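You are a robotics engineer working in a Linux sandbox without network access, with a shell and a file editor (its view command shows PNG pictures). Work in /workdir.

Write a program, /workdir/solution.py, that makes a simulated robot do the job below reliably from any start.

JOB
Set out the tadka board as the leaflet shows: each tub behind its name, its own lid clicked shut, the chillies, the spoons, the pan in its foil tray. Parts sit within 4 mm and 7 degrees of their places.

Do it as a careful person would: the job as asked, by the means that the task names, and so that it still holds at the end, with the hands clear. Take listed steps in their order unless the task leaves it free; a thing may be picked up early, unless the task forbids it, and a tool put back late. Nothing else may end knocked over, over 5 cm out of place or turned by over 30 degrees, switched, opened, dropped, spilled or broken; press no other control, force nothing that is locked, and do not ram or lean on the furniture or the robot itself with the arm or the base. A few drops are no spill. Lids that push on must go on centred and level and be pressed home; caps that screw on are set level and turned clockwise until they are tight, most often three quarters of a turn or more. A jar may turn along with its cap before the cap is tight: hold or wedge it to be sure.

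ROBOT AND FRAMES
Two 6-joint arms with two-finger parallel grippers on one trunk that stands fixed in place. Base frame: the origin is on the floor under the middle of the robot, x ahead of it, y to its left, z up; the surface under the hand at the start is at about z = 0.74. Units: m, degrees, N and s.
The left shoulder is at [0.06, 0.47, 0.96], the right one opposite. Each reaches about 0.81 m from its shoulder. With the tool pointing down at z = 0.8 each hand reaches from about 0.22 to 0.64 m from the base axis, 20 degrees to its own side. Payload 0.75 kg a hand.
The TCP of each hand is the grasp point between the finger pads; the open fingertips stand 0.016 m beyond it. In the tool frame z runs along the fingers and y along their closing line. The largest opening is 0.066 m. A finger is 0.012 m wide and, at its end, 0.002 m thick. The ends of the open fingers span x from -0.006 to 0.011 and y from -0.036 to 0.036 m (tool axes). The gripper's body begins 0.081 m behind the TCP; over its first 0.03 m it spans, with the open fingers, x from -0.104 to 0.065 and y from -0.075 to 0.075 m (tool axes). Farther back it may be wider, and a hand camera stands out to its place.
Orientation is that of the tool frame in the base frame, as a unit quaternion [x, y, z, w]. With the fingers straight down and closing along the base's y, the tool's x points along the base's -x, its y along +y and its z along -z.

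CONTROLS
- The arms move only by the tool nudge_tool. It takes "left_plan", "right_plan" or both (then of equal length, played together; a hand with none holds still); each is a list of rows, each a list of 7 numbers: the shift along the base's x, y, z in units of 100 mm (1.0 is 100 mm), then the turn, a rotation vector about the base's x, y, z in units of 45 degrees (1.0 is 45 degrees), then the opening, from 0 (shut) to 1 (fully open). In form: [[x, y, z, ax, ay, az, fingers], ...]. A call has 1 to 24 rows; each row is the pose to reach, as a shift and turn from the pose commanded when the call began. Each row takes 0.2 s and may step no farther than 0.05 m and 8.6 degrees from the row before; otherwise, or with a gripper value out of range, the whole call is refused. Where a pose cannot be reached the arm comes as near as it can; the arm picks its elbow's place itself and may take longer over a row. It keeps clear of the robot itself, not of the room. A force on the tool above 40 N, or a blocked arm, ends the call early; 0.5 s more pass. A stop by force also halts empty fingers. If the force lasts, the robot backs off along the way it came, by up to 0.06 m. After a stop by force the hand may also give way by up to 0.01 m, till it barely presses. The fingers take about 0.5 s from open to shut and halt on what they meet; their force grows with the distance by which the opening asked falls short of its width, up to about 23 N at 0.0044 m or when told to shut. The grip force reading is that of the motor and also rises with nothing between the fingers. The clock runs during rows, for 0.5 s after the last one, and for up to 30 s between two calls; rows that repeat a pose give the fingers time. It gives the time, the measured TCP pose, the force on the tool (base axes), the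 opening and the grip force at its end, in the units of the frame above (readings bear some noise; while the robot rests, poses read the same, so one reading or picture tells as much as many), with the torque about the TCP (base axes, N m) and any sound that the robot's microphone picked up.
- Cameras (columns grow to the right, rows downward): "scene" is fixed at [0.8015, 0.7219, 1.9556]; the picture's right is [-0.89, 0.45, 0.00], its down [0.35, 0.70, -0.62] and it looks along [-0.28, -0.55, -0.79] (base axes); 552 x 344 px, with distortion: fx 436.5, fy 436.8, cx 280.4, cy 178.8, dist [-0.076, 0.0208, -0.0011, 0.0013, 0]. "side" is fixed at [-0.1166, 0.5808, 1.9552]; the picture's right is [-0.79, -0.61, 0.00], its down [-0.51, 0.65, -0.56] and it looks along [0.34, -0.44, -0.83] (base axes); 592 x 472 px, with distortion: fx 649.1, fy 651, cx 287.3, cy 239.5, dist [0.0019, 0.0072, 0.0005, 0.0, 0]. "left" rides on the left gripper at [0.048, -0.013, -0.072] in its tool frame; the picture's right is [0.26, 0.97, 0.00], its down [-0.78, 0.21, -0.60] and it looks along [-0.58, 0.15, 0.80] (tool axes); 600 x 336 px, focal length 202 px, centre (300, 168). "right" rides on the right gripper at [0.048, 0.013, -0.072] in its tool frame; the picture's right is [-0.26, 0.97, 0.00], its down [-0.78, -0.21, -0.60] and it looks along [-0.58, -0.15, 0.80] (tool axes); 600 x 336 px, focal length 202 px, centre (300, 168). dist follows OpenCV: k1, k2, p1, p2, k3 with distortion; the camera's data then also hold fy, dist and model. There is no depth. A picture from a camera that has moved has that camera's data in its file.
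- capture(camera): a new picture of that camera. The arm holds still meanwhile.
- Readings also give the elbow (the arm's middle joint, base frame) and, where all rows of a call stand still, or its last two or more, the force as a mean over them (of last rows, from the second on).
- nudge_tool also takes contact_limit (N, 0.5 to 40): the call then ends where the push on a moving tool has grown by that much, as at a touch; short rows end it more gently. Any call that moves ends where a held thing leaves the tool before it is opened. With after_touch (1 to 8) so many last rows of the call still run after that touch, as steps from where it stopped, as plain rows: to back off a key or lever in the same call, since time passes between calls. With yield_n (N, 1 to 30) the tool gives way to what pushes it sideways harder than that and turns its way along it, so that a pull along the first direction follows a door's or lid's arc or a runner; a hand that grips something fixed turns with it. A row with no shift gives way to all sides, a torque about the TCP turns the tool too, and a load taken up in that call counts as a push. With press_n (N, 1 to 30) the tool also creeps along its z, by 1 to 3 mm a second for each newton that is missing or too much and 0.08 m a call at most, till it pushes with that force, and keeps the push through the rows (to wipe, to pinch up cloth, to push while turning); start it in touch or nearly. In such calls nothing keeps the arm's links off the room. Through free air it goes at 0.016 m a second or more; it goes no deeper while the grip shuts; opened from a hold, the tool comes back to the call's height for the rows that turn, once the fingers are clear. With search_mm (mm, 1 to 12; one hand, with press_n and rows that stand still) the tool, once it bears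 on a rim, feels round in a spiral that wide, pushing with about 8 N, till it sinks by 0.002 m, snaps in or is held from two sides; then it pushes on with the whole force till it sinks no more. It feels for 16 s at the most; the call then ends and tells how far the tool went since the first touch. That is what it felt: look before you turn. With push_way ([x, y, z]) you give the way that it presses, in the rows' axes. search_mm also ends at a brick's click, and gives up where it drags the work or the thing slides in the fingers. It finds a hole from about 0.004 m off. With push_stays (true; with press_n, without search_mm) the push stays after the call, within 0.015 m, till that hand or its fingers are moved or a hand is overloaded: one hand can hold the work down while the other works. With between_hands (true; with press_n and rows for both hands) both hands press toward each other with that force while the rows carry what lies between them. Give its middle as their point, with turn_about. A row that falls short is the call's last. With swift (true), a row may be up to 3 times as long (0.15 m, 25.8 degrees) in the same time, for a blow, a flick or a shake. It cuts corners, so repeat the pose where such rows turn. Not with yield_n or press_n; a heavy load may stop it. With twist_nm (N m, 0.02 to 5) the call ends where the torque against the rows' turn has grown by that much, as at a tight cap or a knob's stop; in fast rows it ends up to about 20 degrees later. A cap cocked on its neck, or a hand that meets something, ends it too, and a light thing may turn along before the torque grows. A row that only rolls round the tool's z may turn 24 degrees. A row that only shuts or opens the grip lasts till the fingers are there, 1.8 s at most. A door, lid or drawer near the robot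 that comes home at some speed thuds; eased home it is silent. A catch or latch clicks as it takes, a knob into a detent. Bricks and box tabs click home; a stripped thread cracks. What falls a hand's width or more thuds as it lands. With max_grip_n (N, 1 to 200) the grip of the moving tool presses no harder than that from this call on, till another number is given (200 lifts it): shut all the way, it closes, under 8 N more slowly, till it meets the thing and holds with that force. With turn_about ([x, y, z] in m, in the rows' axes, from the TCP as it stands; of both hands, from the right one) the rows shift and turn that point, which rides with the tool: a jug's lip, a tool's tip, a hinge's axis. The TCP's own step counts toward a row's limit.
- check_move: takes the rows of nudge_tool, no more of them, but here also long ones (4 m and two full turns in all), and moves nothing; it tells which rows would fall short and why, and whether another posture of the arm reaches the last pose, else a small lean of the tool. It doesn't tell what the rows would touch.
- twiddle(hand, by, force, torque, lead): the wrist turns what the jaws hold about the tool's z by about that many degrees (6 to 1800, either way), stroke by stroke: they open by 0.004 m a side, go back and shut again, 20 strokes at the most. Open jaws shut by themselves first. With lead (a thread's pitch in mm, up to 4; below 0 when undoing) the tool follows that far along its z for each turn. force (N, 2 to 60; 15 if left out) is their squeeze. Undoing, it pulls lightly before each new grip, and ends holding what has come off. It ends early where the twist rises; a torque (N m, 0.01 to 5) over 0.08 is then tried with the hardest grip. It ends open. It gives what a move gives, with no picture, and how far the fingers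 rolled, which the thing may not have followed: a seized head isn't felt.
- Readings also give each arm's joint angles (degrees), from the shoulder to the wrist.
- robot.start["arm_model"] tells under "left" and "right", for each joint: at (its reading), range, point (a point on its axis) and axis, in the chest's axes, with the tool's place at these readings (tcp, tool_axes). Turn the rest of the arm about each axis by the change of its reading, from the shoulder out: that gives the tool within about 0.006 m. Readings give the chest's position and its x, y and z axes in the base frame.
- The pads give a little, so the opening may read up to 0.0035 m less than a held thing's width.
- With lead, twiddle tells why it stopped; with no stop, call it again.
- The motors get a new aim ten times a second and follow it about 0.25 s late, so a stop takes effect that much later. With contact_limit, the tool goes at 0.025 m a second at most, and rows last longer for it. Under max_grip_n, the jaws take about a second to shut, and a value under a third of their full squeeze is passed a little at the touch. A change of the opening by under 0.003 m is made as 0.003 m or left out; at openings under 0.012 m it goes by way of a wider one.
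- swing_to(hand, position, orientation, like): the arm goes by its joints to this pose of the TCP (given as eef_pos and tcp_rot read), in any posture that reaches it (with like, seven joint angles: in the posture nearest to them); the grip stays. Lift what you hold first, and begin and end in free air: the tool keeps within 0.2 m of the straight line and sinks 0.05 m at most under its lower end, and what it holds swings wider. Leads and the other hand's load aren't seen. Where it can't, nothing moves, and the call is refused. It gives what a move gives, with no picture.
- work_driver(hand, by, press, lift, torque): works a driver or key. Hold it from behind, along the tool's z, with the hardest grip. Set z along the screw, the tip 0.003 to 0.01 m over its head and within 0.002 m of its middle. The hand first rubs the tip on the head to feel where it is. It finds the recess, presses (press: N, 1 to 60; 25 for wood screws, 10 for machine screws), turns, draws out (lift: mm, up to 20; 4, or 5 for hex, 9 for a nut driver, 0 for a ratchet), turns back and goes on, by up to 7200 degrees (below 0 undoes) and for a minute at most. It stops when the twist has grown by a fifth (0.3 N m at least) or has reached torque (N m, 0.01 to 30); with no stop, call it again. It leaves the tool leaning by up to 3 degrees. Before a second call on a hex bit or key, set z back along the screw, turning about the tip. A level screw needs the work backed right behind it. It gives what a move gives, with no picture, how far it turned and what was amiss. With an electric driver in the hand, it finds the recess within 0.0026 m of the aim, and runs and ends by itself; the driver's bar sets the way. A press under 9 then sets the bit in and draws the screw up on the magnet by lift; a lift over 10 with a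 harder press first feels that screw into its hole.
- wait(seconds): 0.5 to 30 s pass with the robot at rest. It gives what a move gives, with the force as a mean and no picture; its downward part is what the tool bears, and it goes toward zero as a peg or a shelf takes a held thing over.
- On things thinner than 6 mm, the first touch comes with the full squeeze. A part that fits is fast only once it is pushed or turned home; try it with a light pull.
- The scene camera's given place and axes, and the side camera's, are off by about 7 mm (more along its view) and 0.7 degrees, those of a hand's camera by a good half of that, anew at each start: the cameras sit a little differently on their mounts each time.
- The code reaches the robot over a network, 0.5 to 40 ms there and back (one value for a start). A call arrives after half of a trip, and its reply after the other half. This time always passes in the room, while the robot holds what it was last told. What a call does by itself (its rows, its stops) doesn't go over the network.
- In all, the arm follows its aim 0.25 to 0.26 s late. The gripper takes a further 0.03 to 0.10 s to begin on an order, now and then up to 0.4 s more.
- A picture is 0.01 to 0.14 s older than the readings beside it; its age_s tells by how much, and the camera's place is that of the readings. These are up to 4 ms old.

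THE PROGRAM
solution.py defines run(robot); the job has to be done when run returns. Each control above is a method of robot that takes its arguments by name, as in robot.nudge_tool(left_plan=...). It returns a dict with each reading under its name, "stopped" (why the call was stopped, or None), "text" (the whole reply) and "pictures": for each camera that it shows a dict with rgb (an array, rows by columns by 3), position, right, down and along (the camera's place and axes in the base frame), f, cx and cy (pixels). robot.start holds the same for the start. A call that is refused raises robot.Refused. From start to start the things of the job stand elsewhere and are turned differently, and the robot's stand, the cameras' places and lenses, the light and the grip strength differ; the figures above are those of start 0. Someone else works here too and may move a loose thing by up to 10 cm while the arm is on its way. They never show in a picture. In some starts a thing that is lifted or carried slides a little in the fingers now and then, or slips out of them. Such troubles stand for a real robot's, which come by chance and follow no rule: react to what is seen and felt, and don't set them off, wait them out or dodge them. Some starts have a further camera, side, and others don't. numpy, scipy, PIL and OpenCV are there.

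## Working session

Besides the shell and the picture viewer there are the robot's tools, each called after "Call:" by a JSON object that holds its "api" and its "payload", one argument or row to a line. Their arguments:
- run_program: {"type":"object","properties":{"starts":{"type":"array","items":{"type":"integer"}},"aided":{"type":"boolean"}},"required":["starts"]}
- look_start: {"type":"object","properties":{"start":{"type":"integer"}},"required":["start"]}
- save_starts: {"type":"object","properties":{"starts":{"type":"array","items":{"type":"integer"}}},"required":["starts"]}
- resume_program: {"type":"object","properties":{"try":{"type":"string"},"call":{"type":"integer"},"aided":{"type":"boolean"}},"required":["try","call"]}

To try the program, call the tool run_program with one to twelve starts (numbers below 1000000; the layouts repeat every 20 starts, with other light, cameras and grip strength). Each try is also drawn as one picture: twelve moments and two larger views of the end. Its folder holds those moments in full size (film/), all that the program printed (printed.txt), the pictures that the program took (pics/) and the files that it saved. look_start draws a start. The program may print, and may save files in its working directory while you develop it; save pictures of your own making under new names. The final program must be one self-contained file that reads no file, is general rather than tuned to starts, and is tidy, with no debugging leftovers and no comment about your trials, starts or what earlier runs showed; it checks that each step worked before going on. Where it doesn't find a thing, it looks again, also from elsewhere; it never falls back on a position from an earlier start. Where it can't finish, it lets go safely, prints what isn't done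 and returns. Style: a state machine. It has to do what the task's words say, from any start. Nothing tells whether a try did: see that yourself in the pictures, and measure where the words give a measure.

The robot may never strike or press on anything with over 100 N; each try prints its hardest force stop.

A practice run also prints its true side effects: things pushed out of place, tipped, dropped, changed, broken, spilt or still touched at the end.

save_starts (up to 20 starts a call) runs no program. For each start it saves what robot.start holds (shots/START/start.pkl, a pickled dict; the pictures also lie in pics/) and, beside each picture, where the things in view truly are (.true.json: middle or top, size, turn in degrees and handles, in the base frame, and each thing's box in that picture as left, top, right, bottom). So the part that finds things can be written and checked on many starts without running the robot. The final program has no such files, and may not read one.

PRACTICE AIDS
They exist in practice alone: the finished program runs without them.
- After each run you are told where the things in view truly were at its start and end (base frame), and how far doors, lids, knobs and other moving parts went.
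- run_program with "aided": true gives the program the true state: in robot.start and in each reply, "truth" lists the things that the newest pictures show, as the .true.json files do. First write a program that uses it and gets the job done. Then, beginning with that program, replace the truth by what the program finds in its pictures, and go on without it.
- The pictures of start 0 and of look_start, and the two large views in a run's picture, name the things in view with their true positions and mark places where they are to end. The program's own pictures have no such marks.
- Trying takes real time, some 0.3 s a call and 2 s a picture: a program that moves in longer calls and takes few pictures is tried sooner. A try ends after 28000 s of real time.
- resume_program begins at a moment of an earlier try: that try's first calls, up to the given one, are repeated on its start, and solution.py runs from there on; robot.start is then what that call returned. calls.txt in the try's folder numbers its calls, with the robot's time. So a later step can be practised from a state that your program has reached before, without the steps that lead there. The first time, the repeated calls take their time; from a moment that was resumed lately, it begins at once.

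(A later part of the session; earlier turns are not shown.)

```bash
cd /workdir && python - <<'E'
p='/workdir/src/20_vision.py'; s=open(p).read()
a=s.index('PAINTS = {'); b=s.index('RISES, FALLS')
s=s[:a]+'''PAINTS = {"yellow": Paint((0.0, 0.7, -0.7), (37, 60), (0.45, 1.0)),
          "green": Paint((-0.7, 0.7, 0.0), (85, 185), (0.18, 1.0)),
          "red": Paint((0.7, -0.7, 0.0), (-20, 13), (0.4, 1.0)),
          "blue": Paint((-0.7, 0.0, 0.7), (200, 265), (0.2, 1.0)),
          "black": Paint((-0.3, -0.4, -0.3), saturation=(0.0, 0.22)),
          "white": Paint((0.0, 0.4, 0.6), saturation=(0.0, 0.14)),
          "maroon": Paint((0.2, -0.6, -0.2), (-30, 12), (0.15, 0.8))}
'''+s[b:]
open(p,'w').write(s)
p='/workdir/src/26_things.py'; s=open(p).read()
s=s.replace('''paint = PAINTS["red"]''','''paint = PAINTS["maroon"]''')
s=s.replace('''    rests = (Rest(np.eye(4), 60, (MAT_TOP, TABLE)),)
    typical_eye = UP

    def shape(self, eye):
        return Outline().rectangle(-0.075, 0.075, -0.013, 0.013, 36 * MM, self.spacing)
''','''    rests = (Rest(np.eye(4), 36, (MAT_TOP, TABLE), math.pi),)
    typical_eye = UP

    def shape(self, eye):
        outline = Outline().rectangle(-0.075, 0.075, -0.013, 0.013, 36 * MM, self.spacing)
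        foot = Outline().rectangle(-0.075, 0.075, -0.013, 0.013, 0, self.spacing)
        facing = ((foot.points - eye) * foot.inward).sum(1) > 0.01
        return outline.add(foot.points[facing], foot.along[facing], foot.inward[facing])
''')
s=s.replace("    heights: tuple = (MAT_TOP, TABLE, BOARD_TOP)\n","    heights: tuple = (MAT_TOP, TABLE, BOARD_TOP)\n    period: float = 2 * math.pi\n")
s=s.replace("rests = (Rest(np.eye(4), 90, (TABLE,)),)","rests = (Rest(np.eye(4), 45, (TABLE,), math.pi),)")
open(p,'w').write(s)
p='/workdir/src/40_find.py'; s=open(p).read()
s=s.replace("yaws = np.arange(rest.yaws) * 2 * math.pi / rest.yaws","yaws = np.arange(rest.yaws) * rest.period / rest.yaws")
s=s.replace('''            agreed, seen = sweep(view, slopes, outline, grid[cell], facing)
''','''            agreed, seen = sweep(view, slopes, few, grid[cell], facing)
            hopeful = agreed > 0.17 * seen
            agreed[hopeful], seen[hopeful] = sweep(view, slopes, outline, grid[cell[hopeful]], facing[hopeful])
''').replace("    total, weight = np.zeros","    few = outline.thinned(7)\n    total, weight = np.zeros").replace("4000","8000")
open(p,'w').write(s)
E
cat > dev/f3.py <<'E'
from util import *
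runs=[os.path.basename(r) for r in sorted(glob.glob('/workdir/runs/010_*'))]; ims=[]
for run in runs:
    s=int(run.split('start')[1])%20; V=views(run); tr=shot_truth(s); rec,cal=load_cal(run); B=Board('b'); B.place=cal.board
    sp=truth_pose([t for t in tr if 'small' in t['name']][0])
    for th,vs,area in ((Holder('h'),V[10:],[[.2,0],[.82,.62]]),(Mat('l'),V[10:],[[.3,.1],[.7,.5]]),(Mat('r'),V[:10],[[.3,-.5],[.7,-.1]])):
        t0=time.time(); rest=th.rests[0]; C=likely_places(th,vs,rest,rest.heights[0],np.array(area),4); t1=time.time(); out=[]
        for c,sc in C:
            w=views_of(th,c,vs,(),5)
            if not w: continue
            f=fit_outline(w,th.shape,c,spread([0,0,3*DEG],[5*MM,5*MM,1*MM]),centre=apply(c,th.middle),solids=B.solids())
            out.append(f"[{sc:.2f} {((f.place[:2,3]-(sp[:2,3] if th.name=='h' else 0))/MM).round()} {yaw_of(f.place)/DEG:.0f} s{f.share:.2f}]")
        print(run[9:],th.name,f'{t1-t0:.1f}s',' '.join(out[:3]))
E
cd dev && python f3.py
```

```text
10 h 3.6s [0.45 [  27. -249.] 86 s0.71] [0.44 [-208.  -80.] 100 s0.34] [0.41 [-208.  -97.] 96 s0.25]
10 l 1.7s [0.39 [514. 202.] 176 s0.29] [0.34 [620. 193.] 176 s0.27] [0.33 [645. 196.] 168 s0.19]
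10 r 2.0s [0.43 [ 538. -385.] 0 s0.74] [0.42 [ 568. -116.] 176 s0.42] [0.37 [ 501. -385.] 0 s0.57]
13 h 4.3s [0.48 [ -11. -255.] 87 s0.56] [0.47 [  16. -264.] 87 s0.22] [0.43 [ -13. -292.] 87 s0.43]
13 l 1.6s [0.38 [389. 338.] 2 s0.51] [0.35 [427. 339.] 2 s0.53] [0.34 [430. 314.] 101 s0.21]
13 r 1.7s [0.44 [ 433. -273.] 0 s0.79] [0.39 [ 388. -273.] 0 s0.50] [0.36 [ 468. -107.] 86 s0.29]
14 h 4.3s [0.42 [-204.  -85.] 100 s0.32] [0.42 [-189. -162.] 0 s0.43] [0.42 [-153. -162.] -0 s0.36]
14 l 1.6s [0.38 [409. 290.] -0 s0.30] [0.35 [427. 320.] 6 s0.52] [0.34 [459. 134.] 170 s0.20]
14 r 1.7s [0.42 [ 462. -261.] 3 s0.80] [0.40 [ 424. -234.] 93 s0.46] [0.39 [ 365. -236.] 92 s0.35]
15 h 3.9s [0.48 [  31. -234.] 94 s0.59] [0.48 [  58. -245.] 94 s0.41] [0.45 [  68. -264.] 91 s0.37]
15 l 1.5s [0.36 [413. 339.] 178 s0.50] [0.35 [464. 181.] 96 s0.26] [0.33 [452. 333.] 94 s0.26]
15 r 1.6s [0.40 [ 433. -283.] 0 s0.35] [0.38 [ 467. -256.] 84 s0.23] [0.34 [ 381. -278.] -0 s0.55]
17 h 3.6s [0.48 [  -5. -282.] 90 s0.22] [0.48 [ -29. -275.] 87 s0.55] [0.47 [-221.  -77.] 100 s0.31]
17 l 1.4s [0.36 [445. 305.] 4 s0.43] [0.35 [463. 284.] 97 s0.26] [0.34 [435. 283.] 88 s0.28]
17 r 1.8s [0.44 [ 445. -323.] 1 s0.62] [0.43 [ 480. -324.] 177 s0.38] [0.36 [ 489. -124.] 84 s0.20]
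19 h 3.2s [0.43 [ -34. -214.] 88 s0.44] [0.42 [-212.  -75.] 99 s0.33] [0.42 [ -86. -152.] -0 s0.42]
19 l 1.3s [0.37 [402. 213.] 2 s0.49] [0.36 [421. 194.] 177 s0.21] [0.31 [556. 180.] 172 s0.16]
19 r 2.0s [0.47 [ 436. -379.] -0 s0.78] [0.45 [ 416. -118.] 175 s0.24] [0.43 [ 396. -380.] 177 s0.27]
29 h 4.1s [0.49 [ -11. -226.] 92 s0.53] [0.46 [  14. -234.] 93 s0.22] [0.42 [-222.  -50.] 93 s0.31]
29 l 1.5s [0.35 [459. 283.] 177 s0.39] [0.34 [445. 252.] -0 s0.29] [0.34 [484. 117.] 95 s0.24]
29 r 1.8s [0.47 [ 489. -323.] 0 s0.82] [0.39 [ 529. -116.] 88 s0.25] [0.37 [ 436. -323.] 0 s0.59]
6 h 3.7s [0.42 [-210.  -65.] 97 s0.24] [0.41 [  22. -294.] 86 s0.42] [0.39 [  26. -278.] 81 s0.28]
6 l 1.5s [0.38 [502. 318.] -0 s0.35] [0.35 [532. 283.] 96 s0.21] [0.34 [538. 318.] -1 s0.46]
6 r 1.6s [0.43 [ 540. -327.] -0 s0.77] [0.39 [ 503. -327.] -0 s0.56] [0.37 [ 578. -299.] 85 s0.22]
```

```bash
cd /workdir && cat > dev/f4.py <<'E'
from util import *
ims=[]
def mosaic(V,z,x0,x1,y0,y1,k=1.):
    X,Y=np.meshgrid(np.arange(x1,x0,-1/k),np.arange(y1,y0,-1/k),indexing='ij'); P=np.stack([X*MM,Y*MM,0*X+z],-1); A=[];
    for v in V:
        p=v.project(P); ok=v.sees(P.reshape(-1,3)).reshape(X.shape)&(np.linalg.norm(P-v.eye,axis=-1)<.45); im=v.sample(np.log(v.rgb+10),p); g=np.hypot(*np.gradient(cv2.GaussianBlur(im.mean(2),(0,0),.8)))
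        A.append(np.where(ok,g,np.nan))
    return np.nan_to_num(np.nanmedian(A,0))
import warnings; warnings.simplefilter('ignore')
for run in ('010_start10','010_start17','010_start14','010_start6'):
    V=views(run); m=mosaic(V,.749,200,760,-600,560,.8); im=np.dstack([255-np.clip(m/.04,0,1)**.7*255]*3).astype(np.uint8).copy()
    for y in range(-500,560,100): cv2.putText(im,str(y),(int((560-y)*.8),12),0,.35,(255,0,0)); cv2.line(im,(int((560-y)*.8),0),(int((560-y)*.8),20),(255,0,0))
    for x in range(200,760,100): cv2.putText(im,str(x),(2,int((760-x)*.8)),0,.35,(255,0,0)); cv2.line(im,(0,int((760-x)*.8)),(30,int((760-x)*.8)),(255,0,0))
    ims.append(im)
sheet('a',ims,2)
E
cd dev && python f4.py
```

```text
(no output)
```

View /workdir/view/a.png

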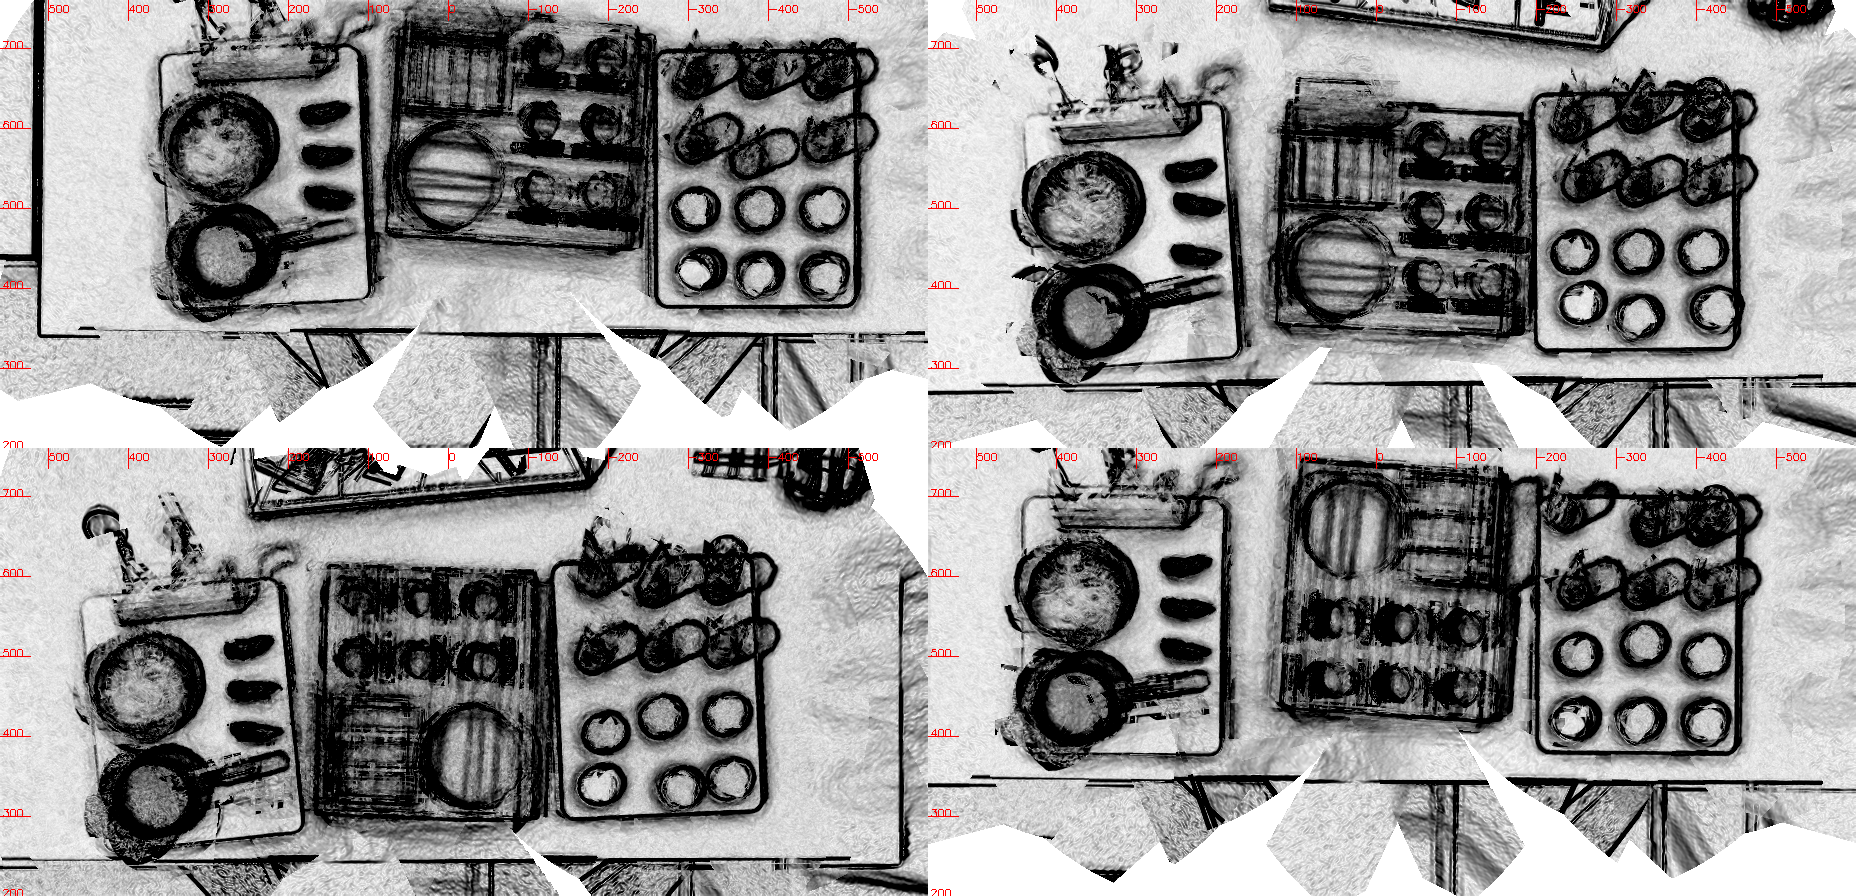

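```bash
cd /workdir && python - <<'E'
p='/workdir/src/20_vision.py'; s=open(p).read()
s=s.replace('''    """The mix of colour channels that rises into a thing, and its range of hue and saturation."""
    channel: tuple = (0.0, 0.6, 0.4)
    hue: tuple = (-180, 180)
    saturation: tuple = (0.0, 1.0)


PLAIN = Paint()
''','''    """The mix of colour channels that rises into a thing, its hues, its saturations and a clear step."""
    channel: tuple = (0.0, 0.6, 0.4)
    hue: tuple = (-180, 180)
    saturation: tuple = (0.0, 1.0)
    contrast: float = 0.12


PLAIN = Paint()
PALE = Paint(saturation=(0.0, 0.2), contrast=0.04)
''')
s=s.replace("np.float32(2.5 * blur))","np.float32(2.5 * blur / paint.contrast))").replace("return rise / (rise + 0.12)","return rise / (rise + 1)")
s=s.replace("solids=(), tries=1, threshold=0.035):","solids=(), tries=1):").replace("find_edges(view, outline, reach, threshold)\n                offsets","find_edges(view, outline, reach)\n                offsets")
s=s.replace("def find_edges(view, outline, reach, threshold):","def find_edges(view, outline, reach):").replace("(here > threshold)","(here > 0.3 * outline.paint.contrast)").replace("np.tanh(here / 0.2)","np.tanh(0.6 * here / outline.paint.contrast)")
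open(p,'w').write(s)
p='/workdir/src/27_gripper.py'; s=open(p).read()
s=s.replace("    outline = Outline()\n","    outline = Outline(Paint(contrast=0.25))\n"); open(p,'w').write(s)
p='/workdir/exp/common.py'; s=open(p).read().replace(",threshold=.08",""); open(p,'w').write(s)
p='/workdir/dev/util.py'; s=open(p).read().replace("reach,thr)","reach)").replace("1.5,.035)","1.5)"); open(p,'w').write(s)
p='/workdir/src/26_things.py'; s=open(p).read()
s=s.replace('''    rests = (Rest(np.eye(4), 45, (TABLE,), math.pi),)
    typical_eye = UP
    grain = 8 * MM
''','''    rests = (Rest(np.eye(4), 120, (TABLE,), math.pi),)
    typical_eye = UP
''').replace("Outline().rectangle(-0.16,","Outline(PALE).rectangle(-0.16,").replace("outline = Outline().rectangle(-0.075","outline = Outline(PALE).rectangle(-0.075").replace("Rest(np.eye(4), 36, (MAT_TOP, TABLE), math.pi)","Rest(np.eye(4), 60, (MAT_TOP, TABLE), math.pi)")
s=s.replace("outline = Outline().arc((0, 0, 27.5","outline = Outline(PALE).arc((0, 0, 27.5")
s=s.replace("outline = Outline().arc((0, 0, 0), self.radius, 30 * int(eye[1] < 0))","outline = Outline(Paint(contrast=0.08)).arc((0, 0, 0), self.radius, round(5 * self.radius / self.spacing) * int(eye[1] < 0), FALLS)")
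open(p,'w').write(s)
E
cat > src/40_find.py <<'E'


# ----------------------------------------------------------------------------------------------
# Finding a thing anywhere on the table.
# ----------------------------------------------------------------------------------------------
TABLE_AREA = np.array([[0.18, -0.62], [0.82, 0.62]])
SIGHT = 0.45


def area_round(point, reach):
    return np.clip([point[:2] - reach, point[:2] + reach], *TABLE_AREA)


def clearance(points, solids):
    return np.min([solid.distance(points) for solid in solids] + [np.ones(points.shape[:-1])], 0)


def likely_places(thing, views, solids, rest, height, area, count):
    """The poses, lying in this way, at which the thing's outline best agrees with the views."""
    xs, ys = (np.arange(low, high + thing.grain, thing.grain) for low, high in area.T)
    grid = np.stack(np.meshgrid(xs, ys, [height], indexing="ij"), -1).reshape(-1, 3)
    vacant = clearance(grid + UP * apply(rest.attitude, thing.middle)[2], solids) > 0
    yaws = np.arange(rest.yaws) * rest.period / rest.yaws
    outline = thing.shape(thing.typical_eye).placed(rest.attitude)
    outline = outline[outline.points[:, 2] >= rest.hidden].thinned(30 + round(200 * thing.reach))
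    few = outline.thinned(7)
    total, weight = np.zeros((2, len(grid), len(yaws)), np.float32)
    for view in views:
        slopes = view.slopes(outline.paint, 0.5 * thing.grain / MM)
        offsets = view.eye - grid
        distances = np.linalg.norm(offsets, axis=1)
        ahead = vacant & (-offsets @ view.camera[:3, 2] > 0.4 * distances) & (distances < SIGHT + thing.reach)
        cells, turns = np.nonzero(ahead[:, None] & (total > 0.15 * (weight - 0.6)))
        for first in range(0, len(cells), 8000):
            cell, turn = cells[first:first + 8000], turns[first:first + 8000]
            facing = np.arctan2(offsets[cell, 1], offsets[cell, 0]) if rest.yaws == 1 else yaws[turn]
            agreed, seen = sweep(view, slopes, few, grid[cell], facing)
            hopeful = agreed > 0.17 * seen
            agreed[hopeful], seen[hopeful] = sweep(view, slopes, outline, grid[cell[hopeful]], facing[hopeful])
            nearness = np.minimum(1, (0.25 + thing.reach) / distances[cell]) ** 2
            total[cell, turn] += agreed * nearness
            weight[cell, turn] += seen * nearness
    scores = total / (weight + 1)
    best = peaks_of(scores.max(1).reshape(len(xs), -1), count)
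    return [pose(grid[cell], rot_z(yaws[scores[cell].argmax()])) @ rest.attitude
            for cell in best if scores[cell].max() > 0.08]


def views_of(thing, place, views, solids, count):
    """The views that show most of the thing from nearest."""
    points = apply(place, thing.shape(thing.typical_eye).thinned(24).points)
    worth = [view.sees(points, solids).mean() / norm(view.eye - points.mean(0)) for view in views]
    return [views[k] for k in np.argsort(worth)[::-1][:count] if worth[k] > 0.3 / (SIGHT + thing.reach)]


def fit_thing(thing, guess, views, solids, shift=4 * MM, search=0):
    """Fits a thing that rests about as guessed."""
    views = views_of(thing, guess, views, solids, 5)
    if not views:
        return Fit(guess, guess[:3, 3])
    turn = [thing.wobble, thing.wobble, 0 if thing.symmetric else 8 * DEG]
    return fit_outline(views, thing.shape, guess, spread(turn, [shift, shift, 1.5 * MM]),
                       apply(guess, thing.middle), search, solids, tries=2)


def find(thing, views, solids, area, debug=None):
    """The fit of the thing if the views show it in this area, else None."""
    for rest in thing.rests:
        for height in rest.heights:
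            fits = []
            for guess in likely_places(thing, views, solids, rest, height, area, 6):
                hiding = solids + [Solid(pose(guess[:3, 3]), (0.03, 0.03, rest.hidden))] * (rest.hidden > 0)
                fits += [fit_thing(thing, guess @ turn, views, hiding) for turn in thing.likenesses]
            fits.sort(key=lambda fit: -fit.matched / (fit.seen + 60) * min(1, 2 * fit.painted))
            if debug is not None: debug.append(fits)
            if fits and thing.accepts(fits[0]):
                return fits[0]
    return None
E
python - <<'E'
p='/workdir/src/26_things.py'; s=open(p).read()
s=s.replace("    period: float = 2 * math.pi\n","    period: float = 2 * math.pi\n    hidden: float = -1.0\n")
s=s.replace("    grain = 4 * MM\n\n    def __init__","    grain = 4 * MM\n    wobble = 0.0\n    likenesses = (np.eye(4),)\n    least_share = 0.5\n\n    def __init__")
s=s.replace("    def solids(self):","""    def accepts(self, fit):
        return fit.matched > self.least_share * (fit.seen + 10) and fit.painted > 0.35

    def solids(self):""")
s=s.replace("Rest(pose((0, 0, 4 * MM)), 8, (MAT_TOP, TABLE))","Rest(pose((0, 0, 4 * MM)), 8, (MAT_TOP,), hidden=36 * MM)")
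s=s.replace("    grain = 3 * MM\n","    grain = 4 * MM\n    wobble = 1.5 * DEG\n    likenesses = (np.eye(4), pose(rotation=rot_z(math.pi)))\n")
open(p,'w').write(s)
E
cat > dev/f5.py <<'E'
from util import *
runs=[os.path.basename(r) for r in sorted(glob.glob('/workdir/runs/010_*'))]; which=sys.argv[1:]
for run in runs:
    s=int(run.split('start')[1])%20; V=views(run); tr=shot_truth(s); rec,cal=load_cal(run); B=Board('b'); B.place=cal.board
    known=[B]; out=[]; found={}
    names=['black tadka pan','foil drip tray']+[n+' tub' for n in COL]+[c+' lid' for c in COL.values()]+['whole chilli']*3+['large ghee spoon','medium cumin spoon','small hing spoon']
    for n in names:
        th=make(n); right='tub' in n or 'lid' in n; D=[]; t0=time.time()
        f=find(th,V[:10] if right else V[10:],sum((k.solids() for k in known),[]),np.array([[.2,-.62],[.82,0]] if right else [[.2,0],[.82,.62]]),D); dt=time.time()-t0
        G=[truth_pose(t) for t in tr if t['name']==n]
        if f: th.place=f.place; known.append(th); found[n]=th
        fs=D[-1] if f else max(D,key=lambda d:d[0].share if d else 0)
        if not fs: out.append(n[:3]+' none'); continue
        b=fs[0]; e=min([(norm(apply(g,th.middle)-apply(b.place,th.middle))/MM,norm(twist_between(g,b.place)[:3])/DEG) for g in G],default=(0,0))
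        r=[x for d in D for x in d if x.painted>.35 and norm(apply(x.place,th.middle)-apply(b.place,th.middle))>.015 and 'chil' not in n]
        bad=not f or e[0]>14 or (e[1]>10 and not th.symmetric)
        if bad or b.share<.6 or max([x.share for x in r],default=0)>b.share-.15 or any(w in n for w in which): out.append(f"{'!!' if bad else ''}{n[:3]}{n[-3:]} {dt:.0f}s s{b.share:.2f}/{max([x.share for x in r],default=0):.2f} p{b.painted:.1f} e{e[0]:.0f},{0 if th.symmetric else e[1]:.0f}")
    S=sum((k.solids() for k in known),[])
    sp=[k.place[:3,3] for k in known if isinstance(k,Spoon) and tilt_of(k.place)<.3]
    for th,vs,c,r in ((Holder('h'),V[10:],np.mean(sp,0),.035),(Mat('l'),V[10:],np.mean([apply(k.place,k.middle) for k in known if isinstance(k,(Foil,Pan,Chilli))]+[np.mean(sp,0)],0),.05),(Mat('r'),V[:10],np.mean([k.place[:3,3] for k in known if isinstance(k,(Tub,Lid))],0),.05)):
        D=[]; t0=time.time(); f=find(th,vs,S if th.name!='h' else B.solids(),area_round(c,r),D); fs=D[0]
        out.append(f"{th.name} {time.time()-t0:.0f}s "+' '.join(f"{((x.place[:2,3]-c[:2])/MM).round().astype(int)}{yaw_of(x.place)/DEG:.0f} s{x.share:.2f}" for x in fs[:2]))
    print(run[9:],' | '.join(out),flush=True)
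E
cd dev && time python f5.py spoon
```

```text
10 laroon 1s s0.65/0.57 p1.0 e5,4 | medoon 1s s0.86/0.56 p1.0 e7,2 | !!smaoon 1s s0.80/0.60 p1.0 e4,177 | h 1s [2 0]93 s0.79 [  2 -10]93 s0.74 | l 3s [-30  26]3 s0.59 [-17  -6]176 s0.50 | r 3s [ 2 -1]0 s0.83 [-35   0]180 s0.71
13 ghetub 0s s0.56/0.30 p0.9 e6,0 | hintub 0s s0.59/0.25 p0.7 e5,0 | turtub 0s s0.54/0.27 p0.6 e5,0 | laroon 1s s0.77/0.48 p1.0 e8,2 | medoon 1s s0.86/0.71 p1.0 e7,2 | smaoon 1s s0.89/0.41 p1.0 e7,1 | h 0s [-1  0]92 s0.84 [  0 -29]92 s0.74 | l 2s [-25  28]2 s0.81 [-48  27]2 s0.62 | r 2s [-1 -2]-180 s0.92 [-38  -2]-180 s0.76
14 ghetub 0s s0.60/0.29 p0.9 e7,0 | laroon 1s s0.69/0.55 p1.0 e6,1 | !!medoon 1s s0.93/0.39 p1.0 e3,173 | smaoon 1s s0.78/0.43 p1.0 e6,5 | h 0s [-1  0]96 s0.72 [-3 30]96 s0.59 | l 2s [-26  25]6 s0.72 [-48  23]6 s0.59 | r 2s [0 3]3 s0.95 [-51   1]3 s0.59
15 turtub 0s s0.56/0.30 p0.6 e11,0 | laroon 6s s0.65/0.55 p1.0 e9,2 | medoon 1s s0.87/0.48 p1.0 e5,1 | smaoon 1s s0.84/0.53 p1.0 e6,1 | h 0s [ -2 -26]88 s0.89 [-1  4]88 s0.70 | l 2s [-22  25]178 s0.88 [-47  26]178 s0.68 | r 2s [-1 -4]-0 s0.87 [-37  -4]-0 s0.76
17 laroon 1s s0.87/0.54 p1.0 e10,2 | medoon 1s s0.92/0.56 p1.0 e11,2 | !!smaoon 1s s0.81/0.41 p1.0 e10,147 | h 0s [-2  0]94 s0.89 [-4 29]94 s0.72 | l 2s [-27  28]4 s0.79 [-49  26]4 s0.54 | r 2s [-4  3]1 s0.91 [-42   3]-179 s0.72
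19 !!ghetub 1s s0.52/0.28 p0.9 e5,0 | hintub 0s s0.55/0.24 p0.7 e5,0 | mustub 0s s0.53/0.25 p0.9 e5,0 | !!whilid 1s s0.53/0.42 p1.0 e0,0 | laroon 1s s0.80/0.56 p1.0 e6,2 | medoon 1s s0.94/0.55 p1.0 e6,3 | smaoon 1s s0.77/0.44 p1.0 e6,2 | h 0s [0 0]92 s0.84 [  1 -12]92 s0.70 | l 2s [-25  28]2 s0.73 [24 29]2 s0.50 | r 2s [-2 17]-0 s0.81 [-40  17]180 s0.69
29 !!blapan 1s s0.74/0.37 p1.0 e68,87 | laroon 1s s0.74/0.50 p1.0 e3,2 | medoon 1s s0.89/0.40 p1.0 e3,1 | smaoon 1s s0.76/0.45 p1.0 e4,8 | h 0s [0 0]87 s0.85 [ -2 -29]87 s0.76 | l 2s [-15  24]177 s0.79 [-52  26]177 s0.68 | r 2s [ 0 -1]0 s0.96 [-41  -1]0 s0.75
6 blapan 1s s0.53/0.36 p1.0 e6,0 | ghetub 0s s0.57/0.34 p0.9 e5,0 | turtub 0s s0.60/0.27 p0.8 e4,0 | !!laroon 1s s0.54/0.48 p1.0 e9,180 | !!medoon 1s s0.72/0.50 p1.0 e6,179 | smaoon 1s s0.79/0.54 p1.0 e7,3 | h 0s [3 1]89 s0.79 [ -2 -34]86 s0.42 | l 2s [-22  29]-0 s0.61 [-49  30]179 s0.47 | r 2s [-2  0]-0 s0.86 [-39   0]180 s0.63
real	2m3.809s
user	2m4.338s
sys	0m2.218s
```

```bash
cd /workdir && cat > dev/f6.py <<'E'
from util import *
ims=[]
for run,n,size in (('010_start19','ghee tub',.08),('010_start19','mustard tub',.08),('010_start19','white lid',.08),('010_start29','black tadka pan',.3),('010_start6','black tadka pan',.25)):
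    V=views(run); th=make(n); D=[]; right='pan' not in n; V=V[:10] if right else V[10:]
    find(th,V,[],np.array([[.2,-.62],[.82,0]] if right else [[.2,0],[.82,.62]]),D); f=D[0][0]; print(n,f.share,f.place[:3,3],yaw_of(f.place)/DEG)
    vs=views_of(th,f.place,V,[],5)
    for v in (vs*5)[:5]: ims.append(overlay(v,th,f.place,size,260))
print([t for t in shot_truth(9) if 'pan' in t['name']],[t for t in views('010_start29')[15].truth if 'pan' in t['name']])
sheet('a',ims,5)
E
cd dev && python f6.py
```

```text
ghee tub 0.5154639175257731 [ 0.56 -0.3   0.75] 1.62814707243417e-13
mustard tub 0.5330882352941176 [ 0.48 -0.38  0.75] -5.900747473239036e-13
white lid 0.4784172661870504 [ 0.48 -0.45  0.75] -7.89481070754904e-13
black tadka pan 0.7429906542056075 [0.38 0.35 0.75] -172.6619569320486
black tadka pan 0.5291181364392679 [0.44 0.38 0.75] -82.32070366402426
[{'name': 'black tadka pan', 'centre': [0.391, 0.296, 0.77], 'size': [0.201, 0.106, 0.043], 'yaw': -86.0, 'tilt': 0, 'foot_top_z': [0.749, 0.792], 'handles': [[0.396, 0.239, 0.784]], 'box': [328, 215, 388, 271]}] [{'name': 'black tadka pan', 'centre': [0.391, 0.296, 0.77], 'size': [0.201, 0.106, 0.043], 'yaw': -86.0, 'tilt': 0, 'foot_top_z': [0.749, 0.792], 'handles': [[0.396, 0.239, 0.784]]}]
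```

View /workdir/view/a.png

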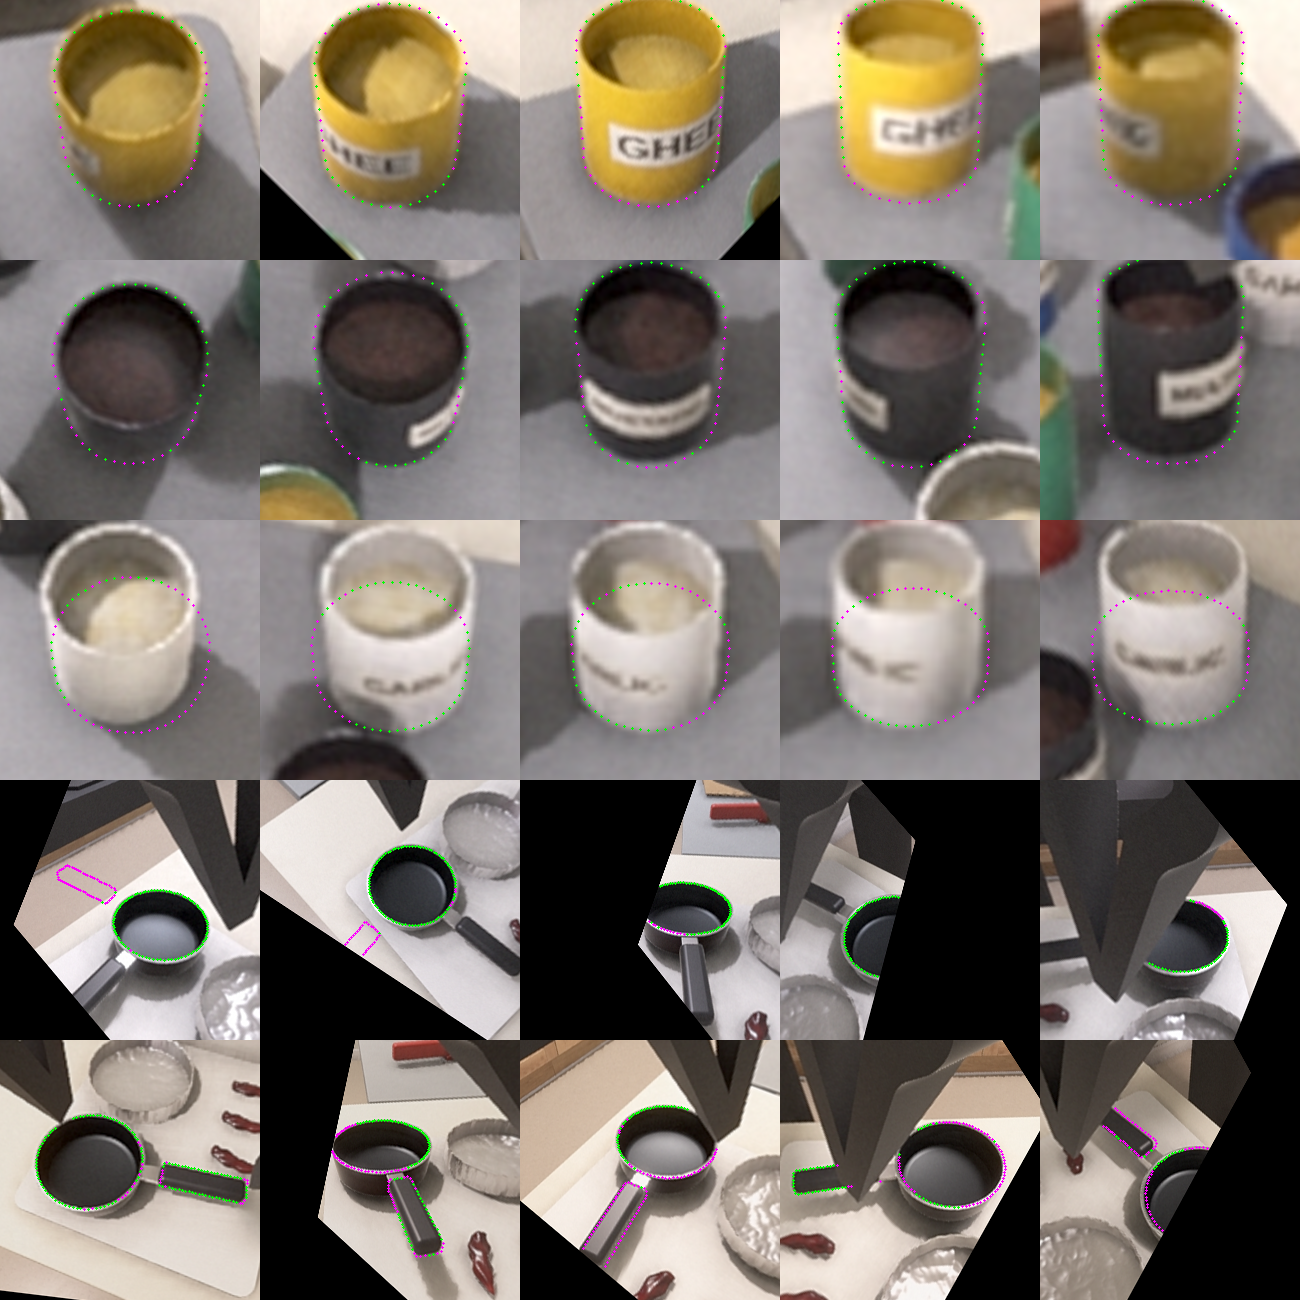

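```bash
cd /workdir && cat > dev/f7.py <<'E'
from util import *
for run in ('010_start6','010_start19','010_start17'):
    rec,cal=load_cal(run); V=views(run); a=[];b=[]
    for r,c,v in zip(rec,captures(run),V):
        d=twist_between(read_tool(r[1],c[3])@cal.mounts[r[1]],read_camera(c[2])); a.append('%.2f/%.1f'%(norm(d[:3])/DEG,norm(d[3:])/MM))
        f=fit_outline([v],board_shape,cal.board,spread(1*DEG,4*MM),centre=v.eye,search=10,tries=2); d=twist_between(cal.board,f.place)
        o=board_shape(apply(inverse(cal.board),v.eye)); P=apply(cal.board,o.points); k=v.sees(P)
        b.append('%d:%.2f:%.1f'%(f.seen,f.share,np.linalg.norm(v.project(P[k])-v.project(apply(f.place,o.points[k])),axis=1).mean() if k.any() else 0))
    print(run,' '.join(a)); print(' '.join(b))
    print('sd',np.sqrt(np.diag(cal.covariance))[:6]/DEG,np.sqrt(np.diag(cal.covariance))[12:18]/[DEG,DEG,DEG,MM,MM,MM])
E
cd dev && python f7.py
```

```text
010_start6 0.09/0.3 0.06/0.6 0.07/0.5 0.06/0.6 0.04/0.2 0.04/0.2 0.05/0.4 0.05/0.7 0.09/0.1 0.06/0.7 0.12/0.6 0.06/0.6 0.08/0.8 0.05/0.9 0.08/0.4 0.07/0.2 0.09/0.7 0.13/0.6 0.10/0.6 0.10/0.9
781:0.92:0.3 762:0.92:0.3 310:0.89:0.3 631:0.89:0.2 249:0.93:0.7 242:0.89:0.4 89:1.00:0.4 579:0.81:0.3 0:0.00:0.0 474:0.86:0.2 698:0.88:0.7 663:0.95:1.2 229:0.87:3.9 560:0.91:1.5 243:0.91:0.5 205:0.74:1.5 55:0.98:3.1 712:0.78:0.2 0:0.00:0.0 391:0.93:1.7
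sd [0.32 0.26 0.27 0.09 0.18 0.17] [0.09 0.08 0.12 0.24 0.29 0.29]
010_start19 0.18/0.3 0.13/0.6 0.12/0.6 0.09/0.2 0.09/0.2 0.09/0.6 0.12/0.4 0.22/0.6 0.13/0.8 0.18/0.9 0.07/0.3 0.25/0.7 0.16/0.8 0.14/0.6 0.13/0.3 0.18/0.3 0.13/0.3 0.14/0.6 0.21/0.6 0.24/0.4
681:0.91:0.2 576:0.91:0.1 288:0.95:0.4 518:0.95:0.2 233:0.95:0.2 260:0.93:0.5 17:0.94:9.2 646:0.79:0.4 0:0.00:0.0 404:0.85:0.3 689:0.89:0.2 689:0.96:0.2 257:0.98:0.5 596:0.98:0.4 122:0.84:0.3 225:0.86:0.3 47:0.89:0.5 660:0.72:0.2 0:0.00:0.0 429:0.90:0.5
sd [0.32 0.26 0.26 0.08 0.16 0.16] [0.07 0.08 0.1  0.22 0.25 0.26]
010_start17 0.09/0.1 0.07/0.7 0.05/0.2 0.08/0.4 0.19/0.2 0.04/0.3 0.12/0.4 0.11/1.0 0.11/0.5 0.11/1.3 0.09/0.2 0.07/0.5 0.08/0.7 0.14/0.9 0.12/0.3 0.10/0.3 0.08/0.5 0.14/0.6 0.08/0.3 0.09/0.4
667:0.95:0.2 645:0.96:0.3 311:0.99:0.3 530:0.99:0.2 226:0.97:0.2 271:0.95:0.3 20:0.90:0.8 662:0.86:0.2 0:0.00:0.0 394:0.93:0.3 646:0.92:0.6 694:0.97:0.2 262:0.99:0.2 605:0.99:0.3 127:0.90:0.4 235:0.94:0.5 61:0.92:0.5 687:0.78:0.3 0:0.00:0.0 392:0.94:0.3
sd [0.32 0.26 0.25 0.08 0.15 0.15] [0.07 0.07 0.1  0.21 0.25 0.25]
```

```bash
cd /workdir && python - <<'E'
p='/workdir/src/30_arm.py'; s=open(p).read()
s=s.replace('''class Calibration:''','''def joints_near(hand, angles, tool):
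    """Coarsely read joint angles, made to agree with a finely read pose of the tool."""
    reached, jacobian = forward(hand, angles)
    weights = np.r_[[0.7] * 3, [12.0] * 3] * 3
    jacobian, miss = jacobian * weights[:, None], twist_between(reached, tool) * weights
    return angles + np.linalg.solve(jacobian.T @ jacobian + np.eye(6), jacobian.T @ miss)


class Calibration:''')
a=s.index("        tool, jacobian = forward(self.hand, angles)"); b=s.index("        self.width = reply")
s=s[:a]+"        self.q = joints_near(self.hand, angles, read_tool(self.hand, reply))\n"+s[b:]
s=s.replace('''        return View(picture, self''','''        self.q = joints_near(self.hand, self.q, read_camera(picture) @ inverse(self.calibration.mounts[self.hand]))
        return View(picture, self''')
open(p,'w').write(s)
E
cat > dev/f8.py <<'E'
from util import *
def replay(run,usepic,verbose=False):
    rec,cal0=load_cal(run); L=pickle.load(open(f'/workdir/runs/{run}/log.pkl','rb')); cal=Calibration(L[0][2]); s=int(run.split('start')[1])%20
    cal.set_board(board_truth(shot_truth(s))); fingers={h:0 for h in SIDES}; out=[]; Vs=[]
    for r,c in zip(rec,captures(run)):
        h,q,w=r[1:4]
        if usepic: q=joints_near(h,q,read_camera(c[2])@inverse(cal.mounts[h]))
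        v=View(c[2],cal.camera(h,q)); t=''
        if fingers[h]<3:
            o=finger_outline(w); fit=fit_outline([v],lambda e:o,cal.tool(h,q),cal.doubt(h,q,True)*2+spread(.3*DEG,2*MM),centre=v.eye,search=36,tries=4); t='f%.2f'%fit.share
            if fit.share>.7: t+=':%.0f '%cal.learn(h,q,cal.tool(h,q),fit,True); fingers[h]+=1; v.camera=cal.camera(h,q)
        cover_fingers(v,cal.tool(h,q),w)
        fit=fit_outline([v],board_shape,cal.board,cal.doubt(h,q)*2+spread(1*DEG,4*MM),centre=v.eye,search=30,tries=3)
        if fit.share>.6 and fit.seen>200: t+='%.0f'%cal.learn(h,q,cal.board,fit)
        else: t+='-'
        out.append(t); Vs.append((v,h,q))
    res=[]
    for v,h,q in Vs:
        v.camera=cal.camera(h,q); f=fit_outline([v],board_shape,cal.board,spread(1*DEG,4*MM),centre=v.eye,search=10,tries=2)
        o=board_shape(apply(inverse(cal.board),v.eye)); P=apply(cal.board,o.points); k=v.sees(P)
        if f.seen>150: res.append(np.linalg.norm(v.project(P[k])-v.project(apply(f.place,o.points[k])),axis=1).mean())
    print(run,usepic,np.round(res,1),np.mean(res).round(2))
    if verbose: print(' '.join(out))
if __name__=='__main__':
    c=next(captures('010_start6'))[2]; print({k:v for k,v in c.items() if k!='rgb'})
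    for run in ('010_start6','010_start19','010_start17','010_start13'):
        replay(run,False,run=='010_start6'); replay(run,True,True)
E
cd dev && python f8.py
```

```text
{'position': array([ 0.38, -0.13,  1.06]), 'right': array([-0.09,  1.  ,  0.04]), 'down': array([0.69, 0.03, 0.72]), 'along': array([ 0.72,  0.09, -0.69]), 'f': 202.3, 'cx': 300.0, 'cy': 168.0, 'age_s': 0.028}Traceback (most recent call last):
  File "/workdir/dev/f8.py", line 27, in <module>
    replay(run,False,run=='010_start6'); replay(run,True,True)
    ~~~~~~^^^^^^^^^^^^^^^^^^^^^^^^^^^^^
  File "/workdir/dev/f8.py", line 10, in replay
    o=finger_outline(w); fit=fit_outline([v],lambda e:o,cal.tool(h,q),cal.doubt(h,q,True)*2+spread(.3*DEG,2*MM),centre=v.eye,search=36,tries=4); t='f%.2f'%fit.share
                             ~~~~~~~~~~~^^^^^^^^^^^^^^^^^^^^^^^^^^^^^^^^^^^^^^^^^^^^^^^^^^^^^^^^^^^^^^^^^^^^^^^^^^^^^^^^^^^^^^^^^^^^^^^^^^^^^^^
  File "/workdir/dev/lib.py", line 496, in fit_outline
    fits = [refine(gain @ shift, reaches) for shift in best_shifts(views[0], outline, search, tries)]
                                                       ~~~~~~~~~~~^^^^^^^^^^^^^^^^^^^^^^^^^^^^^^^^^^
  File "/workdir/dev/lib.py", line 393, in best_shifts
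    slopes = view.sample(view.slopes(outline.paint, 1.3), shifts[:, :, None] + pixels,
                         ~~~~~~~~~~~^^^^^^^^^^^^^^^^^^^^
  File "/workdir/dev/lib.py", line 353, in slopes
    near = cv2.dilate(self.painted(paint).astype(np.uint8), np.ones((size, size), np.uint8)) & self.free
                      ~~~~~~~~~~~~^^^^^^^
  File "/workdir/dev/lib.py", line 345, in painted
    hue, saturation = (hsv[..., 0] - paint.hue[0]) % 360, hsv[..., 1]
                       ~~~^^^^^^^^
TypeError: 'NoneType' object is not subscriptable
```

```bash
cd /workdir && python - <<'E'
p='/workdir/src/20_vision.py'; s=open(p).read()
a=s.index("    def balance_colours"); b=s.index("    def painted(")
s=s[:a]+s[b:]
s=s.replace('''    """A picture together with the camera's pose."""''','''    """A picture with the camera's pose. Its colour cast is taken from the dark grey fingers."""''')
s=s.replace("        self.hsv = None\n","""        colours = self.smooth[::3, ::3].reshape(-1, 3) + 4
        dark = colours[np.argsort(colours.max(1))[:len(colours) // 5]]
        grey = np.median(dark / dark.mean(1, keepdims=True), 0)
        self.hsv = cv2.cvtColor((self.smooth + 4) / grey, cv2.COLOR_RGB2HSV)
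""")
open(p,'w').write(s)
p='/workdir/src/27_gripper.py'; s=open(p).read().replace("    view.balance_colours()\n",""); open(p,'w').write(s)
E
cd dev && python f2.py | cut -c1-230 | head -4; python f8.py; cat ../runs/010_start6/pics/004_right.json
```

```text
ghe h43..45 s0.58..0.85 v91|hin h72..155 s0.32..0.47 v45|cum h2..6 s0.58..0.83 v71|mus h-135..-3 s0.07..0.14 v25|gar h-144..72 s0.02..0.06 v107|tur h221..242 s0.26..0.57 v66|who h-7..-1 s0.28..0.45 v75|board h24..26 s0.40..0.49
ghe h42..46 s0.56..0.84 v94|hin h92..154 s0.27..0.41 v49|cum h2..7 s0.54..0.78 v78|mus h-127..2 s0.06..0.16 v28|gar h-153..91 s0.02..0.06 v122|tur h221..248 s0.17..0.47 v68|who h-9..-0 s0.23..0.41 v78|board h23..26 s0.40..0.47
ghe h43..45 s0.56..0.85 v108|hin h89..154 s0.30..0.43 v53|cum h2..8 s0.55..0.78 v81|mus h-126..-2 s0.05..0.14 v29|gar h-152..85 s0.03..0.07 v140|tur h221..239 s0.22..0.51 v79|who h-7..0 s0.28..0.45 v93|board h24..26 s0.39..0.48
ghe h43..45 s0.62..0.83 v107|hin h90..156 s0.32..0.43 v63|cum h2..9 s0.54..0.79 v83|mus h-137..-11 s0.08..0.15 v33|gar h-150..89 s0.03..0.07 v132|tur h221..246 s0.22..0.47 v72|who h-8..0 s0.23..0.43 v72|board h24..28 s0.37..0.47
{'position': array([ 0.38, -0.13,  1.06]), 'right': array([-0.09,  1.  ,  0.04]), 'down': array([0.69, 0.03, 0.72]), 'along': array([ 0.72,  0.09, -0.69]), 'f': 202.3, 'cx': 300.0, 'cy': 168.0, 'age_s': 0.028}
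010_start6 False [0.4 0.5 0.4 0.3 0.3 0.2 0.2 0.1 0.7 1.2 3.7 1.4 0.5 1.6 0.3 1.9] 0.84
f0.90:0 1 f0.94:0 1 f0.92:0 2 3 4 2 - 2 - 1 f0.84:3 8 f0.83:0 33 f0.91:2 46 11 12 - - 7 - 61
010_start6 True [0.3 0.2 0.3 0.5 0.2 0.4 0.1 0.2 0.5 1.1 3.  0.9 0.5 1.7 0.2 1.2] 0.7
f0.90:0 1 f0.94:0 1 f0.92:0 2 2 3 2 - 1 - 1 f0.84:3 7 f0.83:0 29 f0.91:2 35 5 8 - - 5 - 49
010_start19 False [0.2 0.4 0.4 0.3 0.5 0.3 0.3 0.1 0.1 0.3 0.2 0.1 0.2 0.2 0.3] 0.27
010_start19 True [0.2 0.5 0.3 0.3 0.3 0.1 0.2 0.1 0.1 0.2 0.3 0.5 0.3 0.2 0.2] 0.25
f0.93:2 4 f0.92:1 13 f0.87:0 1 1 1 1 - 2 - 1 f0.80:6 4 f0.88:26 3 f0.89:16 1 1 - 2 - 2 - 3
010_start17 False [0.1 0.2 0.4 0.4 0.3 0.2 0.1 0.2 0.6 0.2 0.6 0.1 0.4 0.3 0.3] 0.29
010_start17 True [0.2 0.2 0.2 0.3 0.3 0.1 0.1 0.2 0.7 0.2 0.8 0.3 0.3 0.3 0.2] 0.29
f0.87:1 0 f0.84:0 2 f0.89:0 1 1 2 0 - 1 - 1 f0.77:2 18 f0.90:0 3 f0.84:0 4 0 - 2 - 3 - 2
010_start13 False [0.5 0.3 0.2 0.3 0.4 0.1 0.3 0.1 0.2 0.2 0.5 0.2 0.6 0.4 0.2] 0.3
010_start13 True [0.5 0.3 0.4 0.4 0.5 0.2 0.3 0.2 0.4 0.1 0.8 0.5 0.7 0.5 0.3] 0.4
f0.75:3 3 f0.76:0 6 f0.91:0 2 2 1 2 - 5 - 2 f0.5612 f0.545 f0.92:6 5 f0.79:0 2 f0.88:1 - 5 - 4 - 5
{"position": [0.3818, -0.1282, 1.0608], "right": [-0.0852, 0.9957, 0.0356], "down": [0.692, 0.0335, 0.7211], "along": [0.7169, 0.0861, -0.6919], "f": 202.3, "cx": 300.0, "cy": 168.0, "age_s": 0.028}
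```

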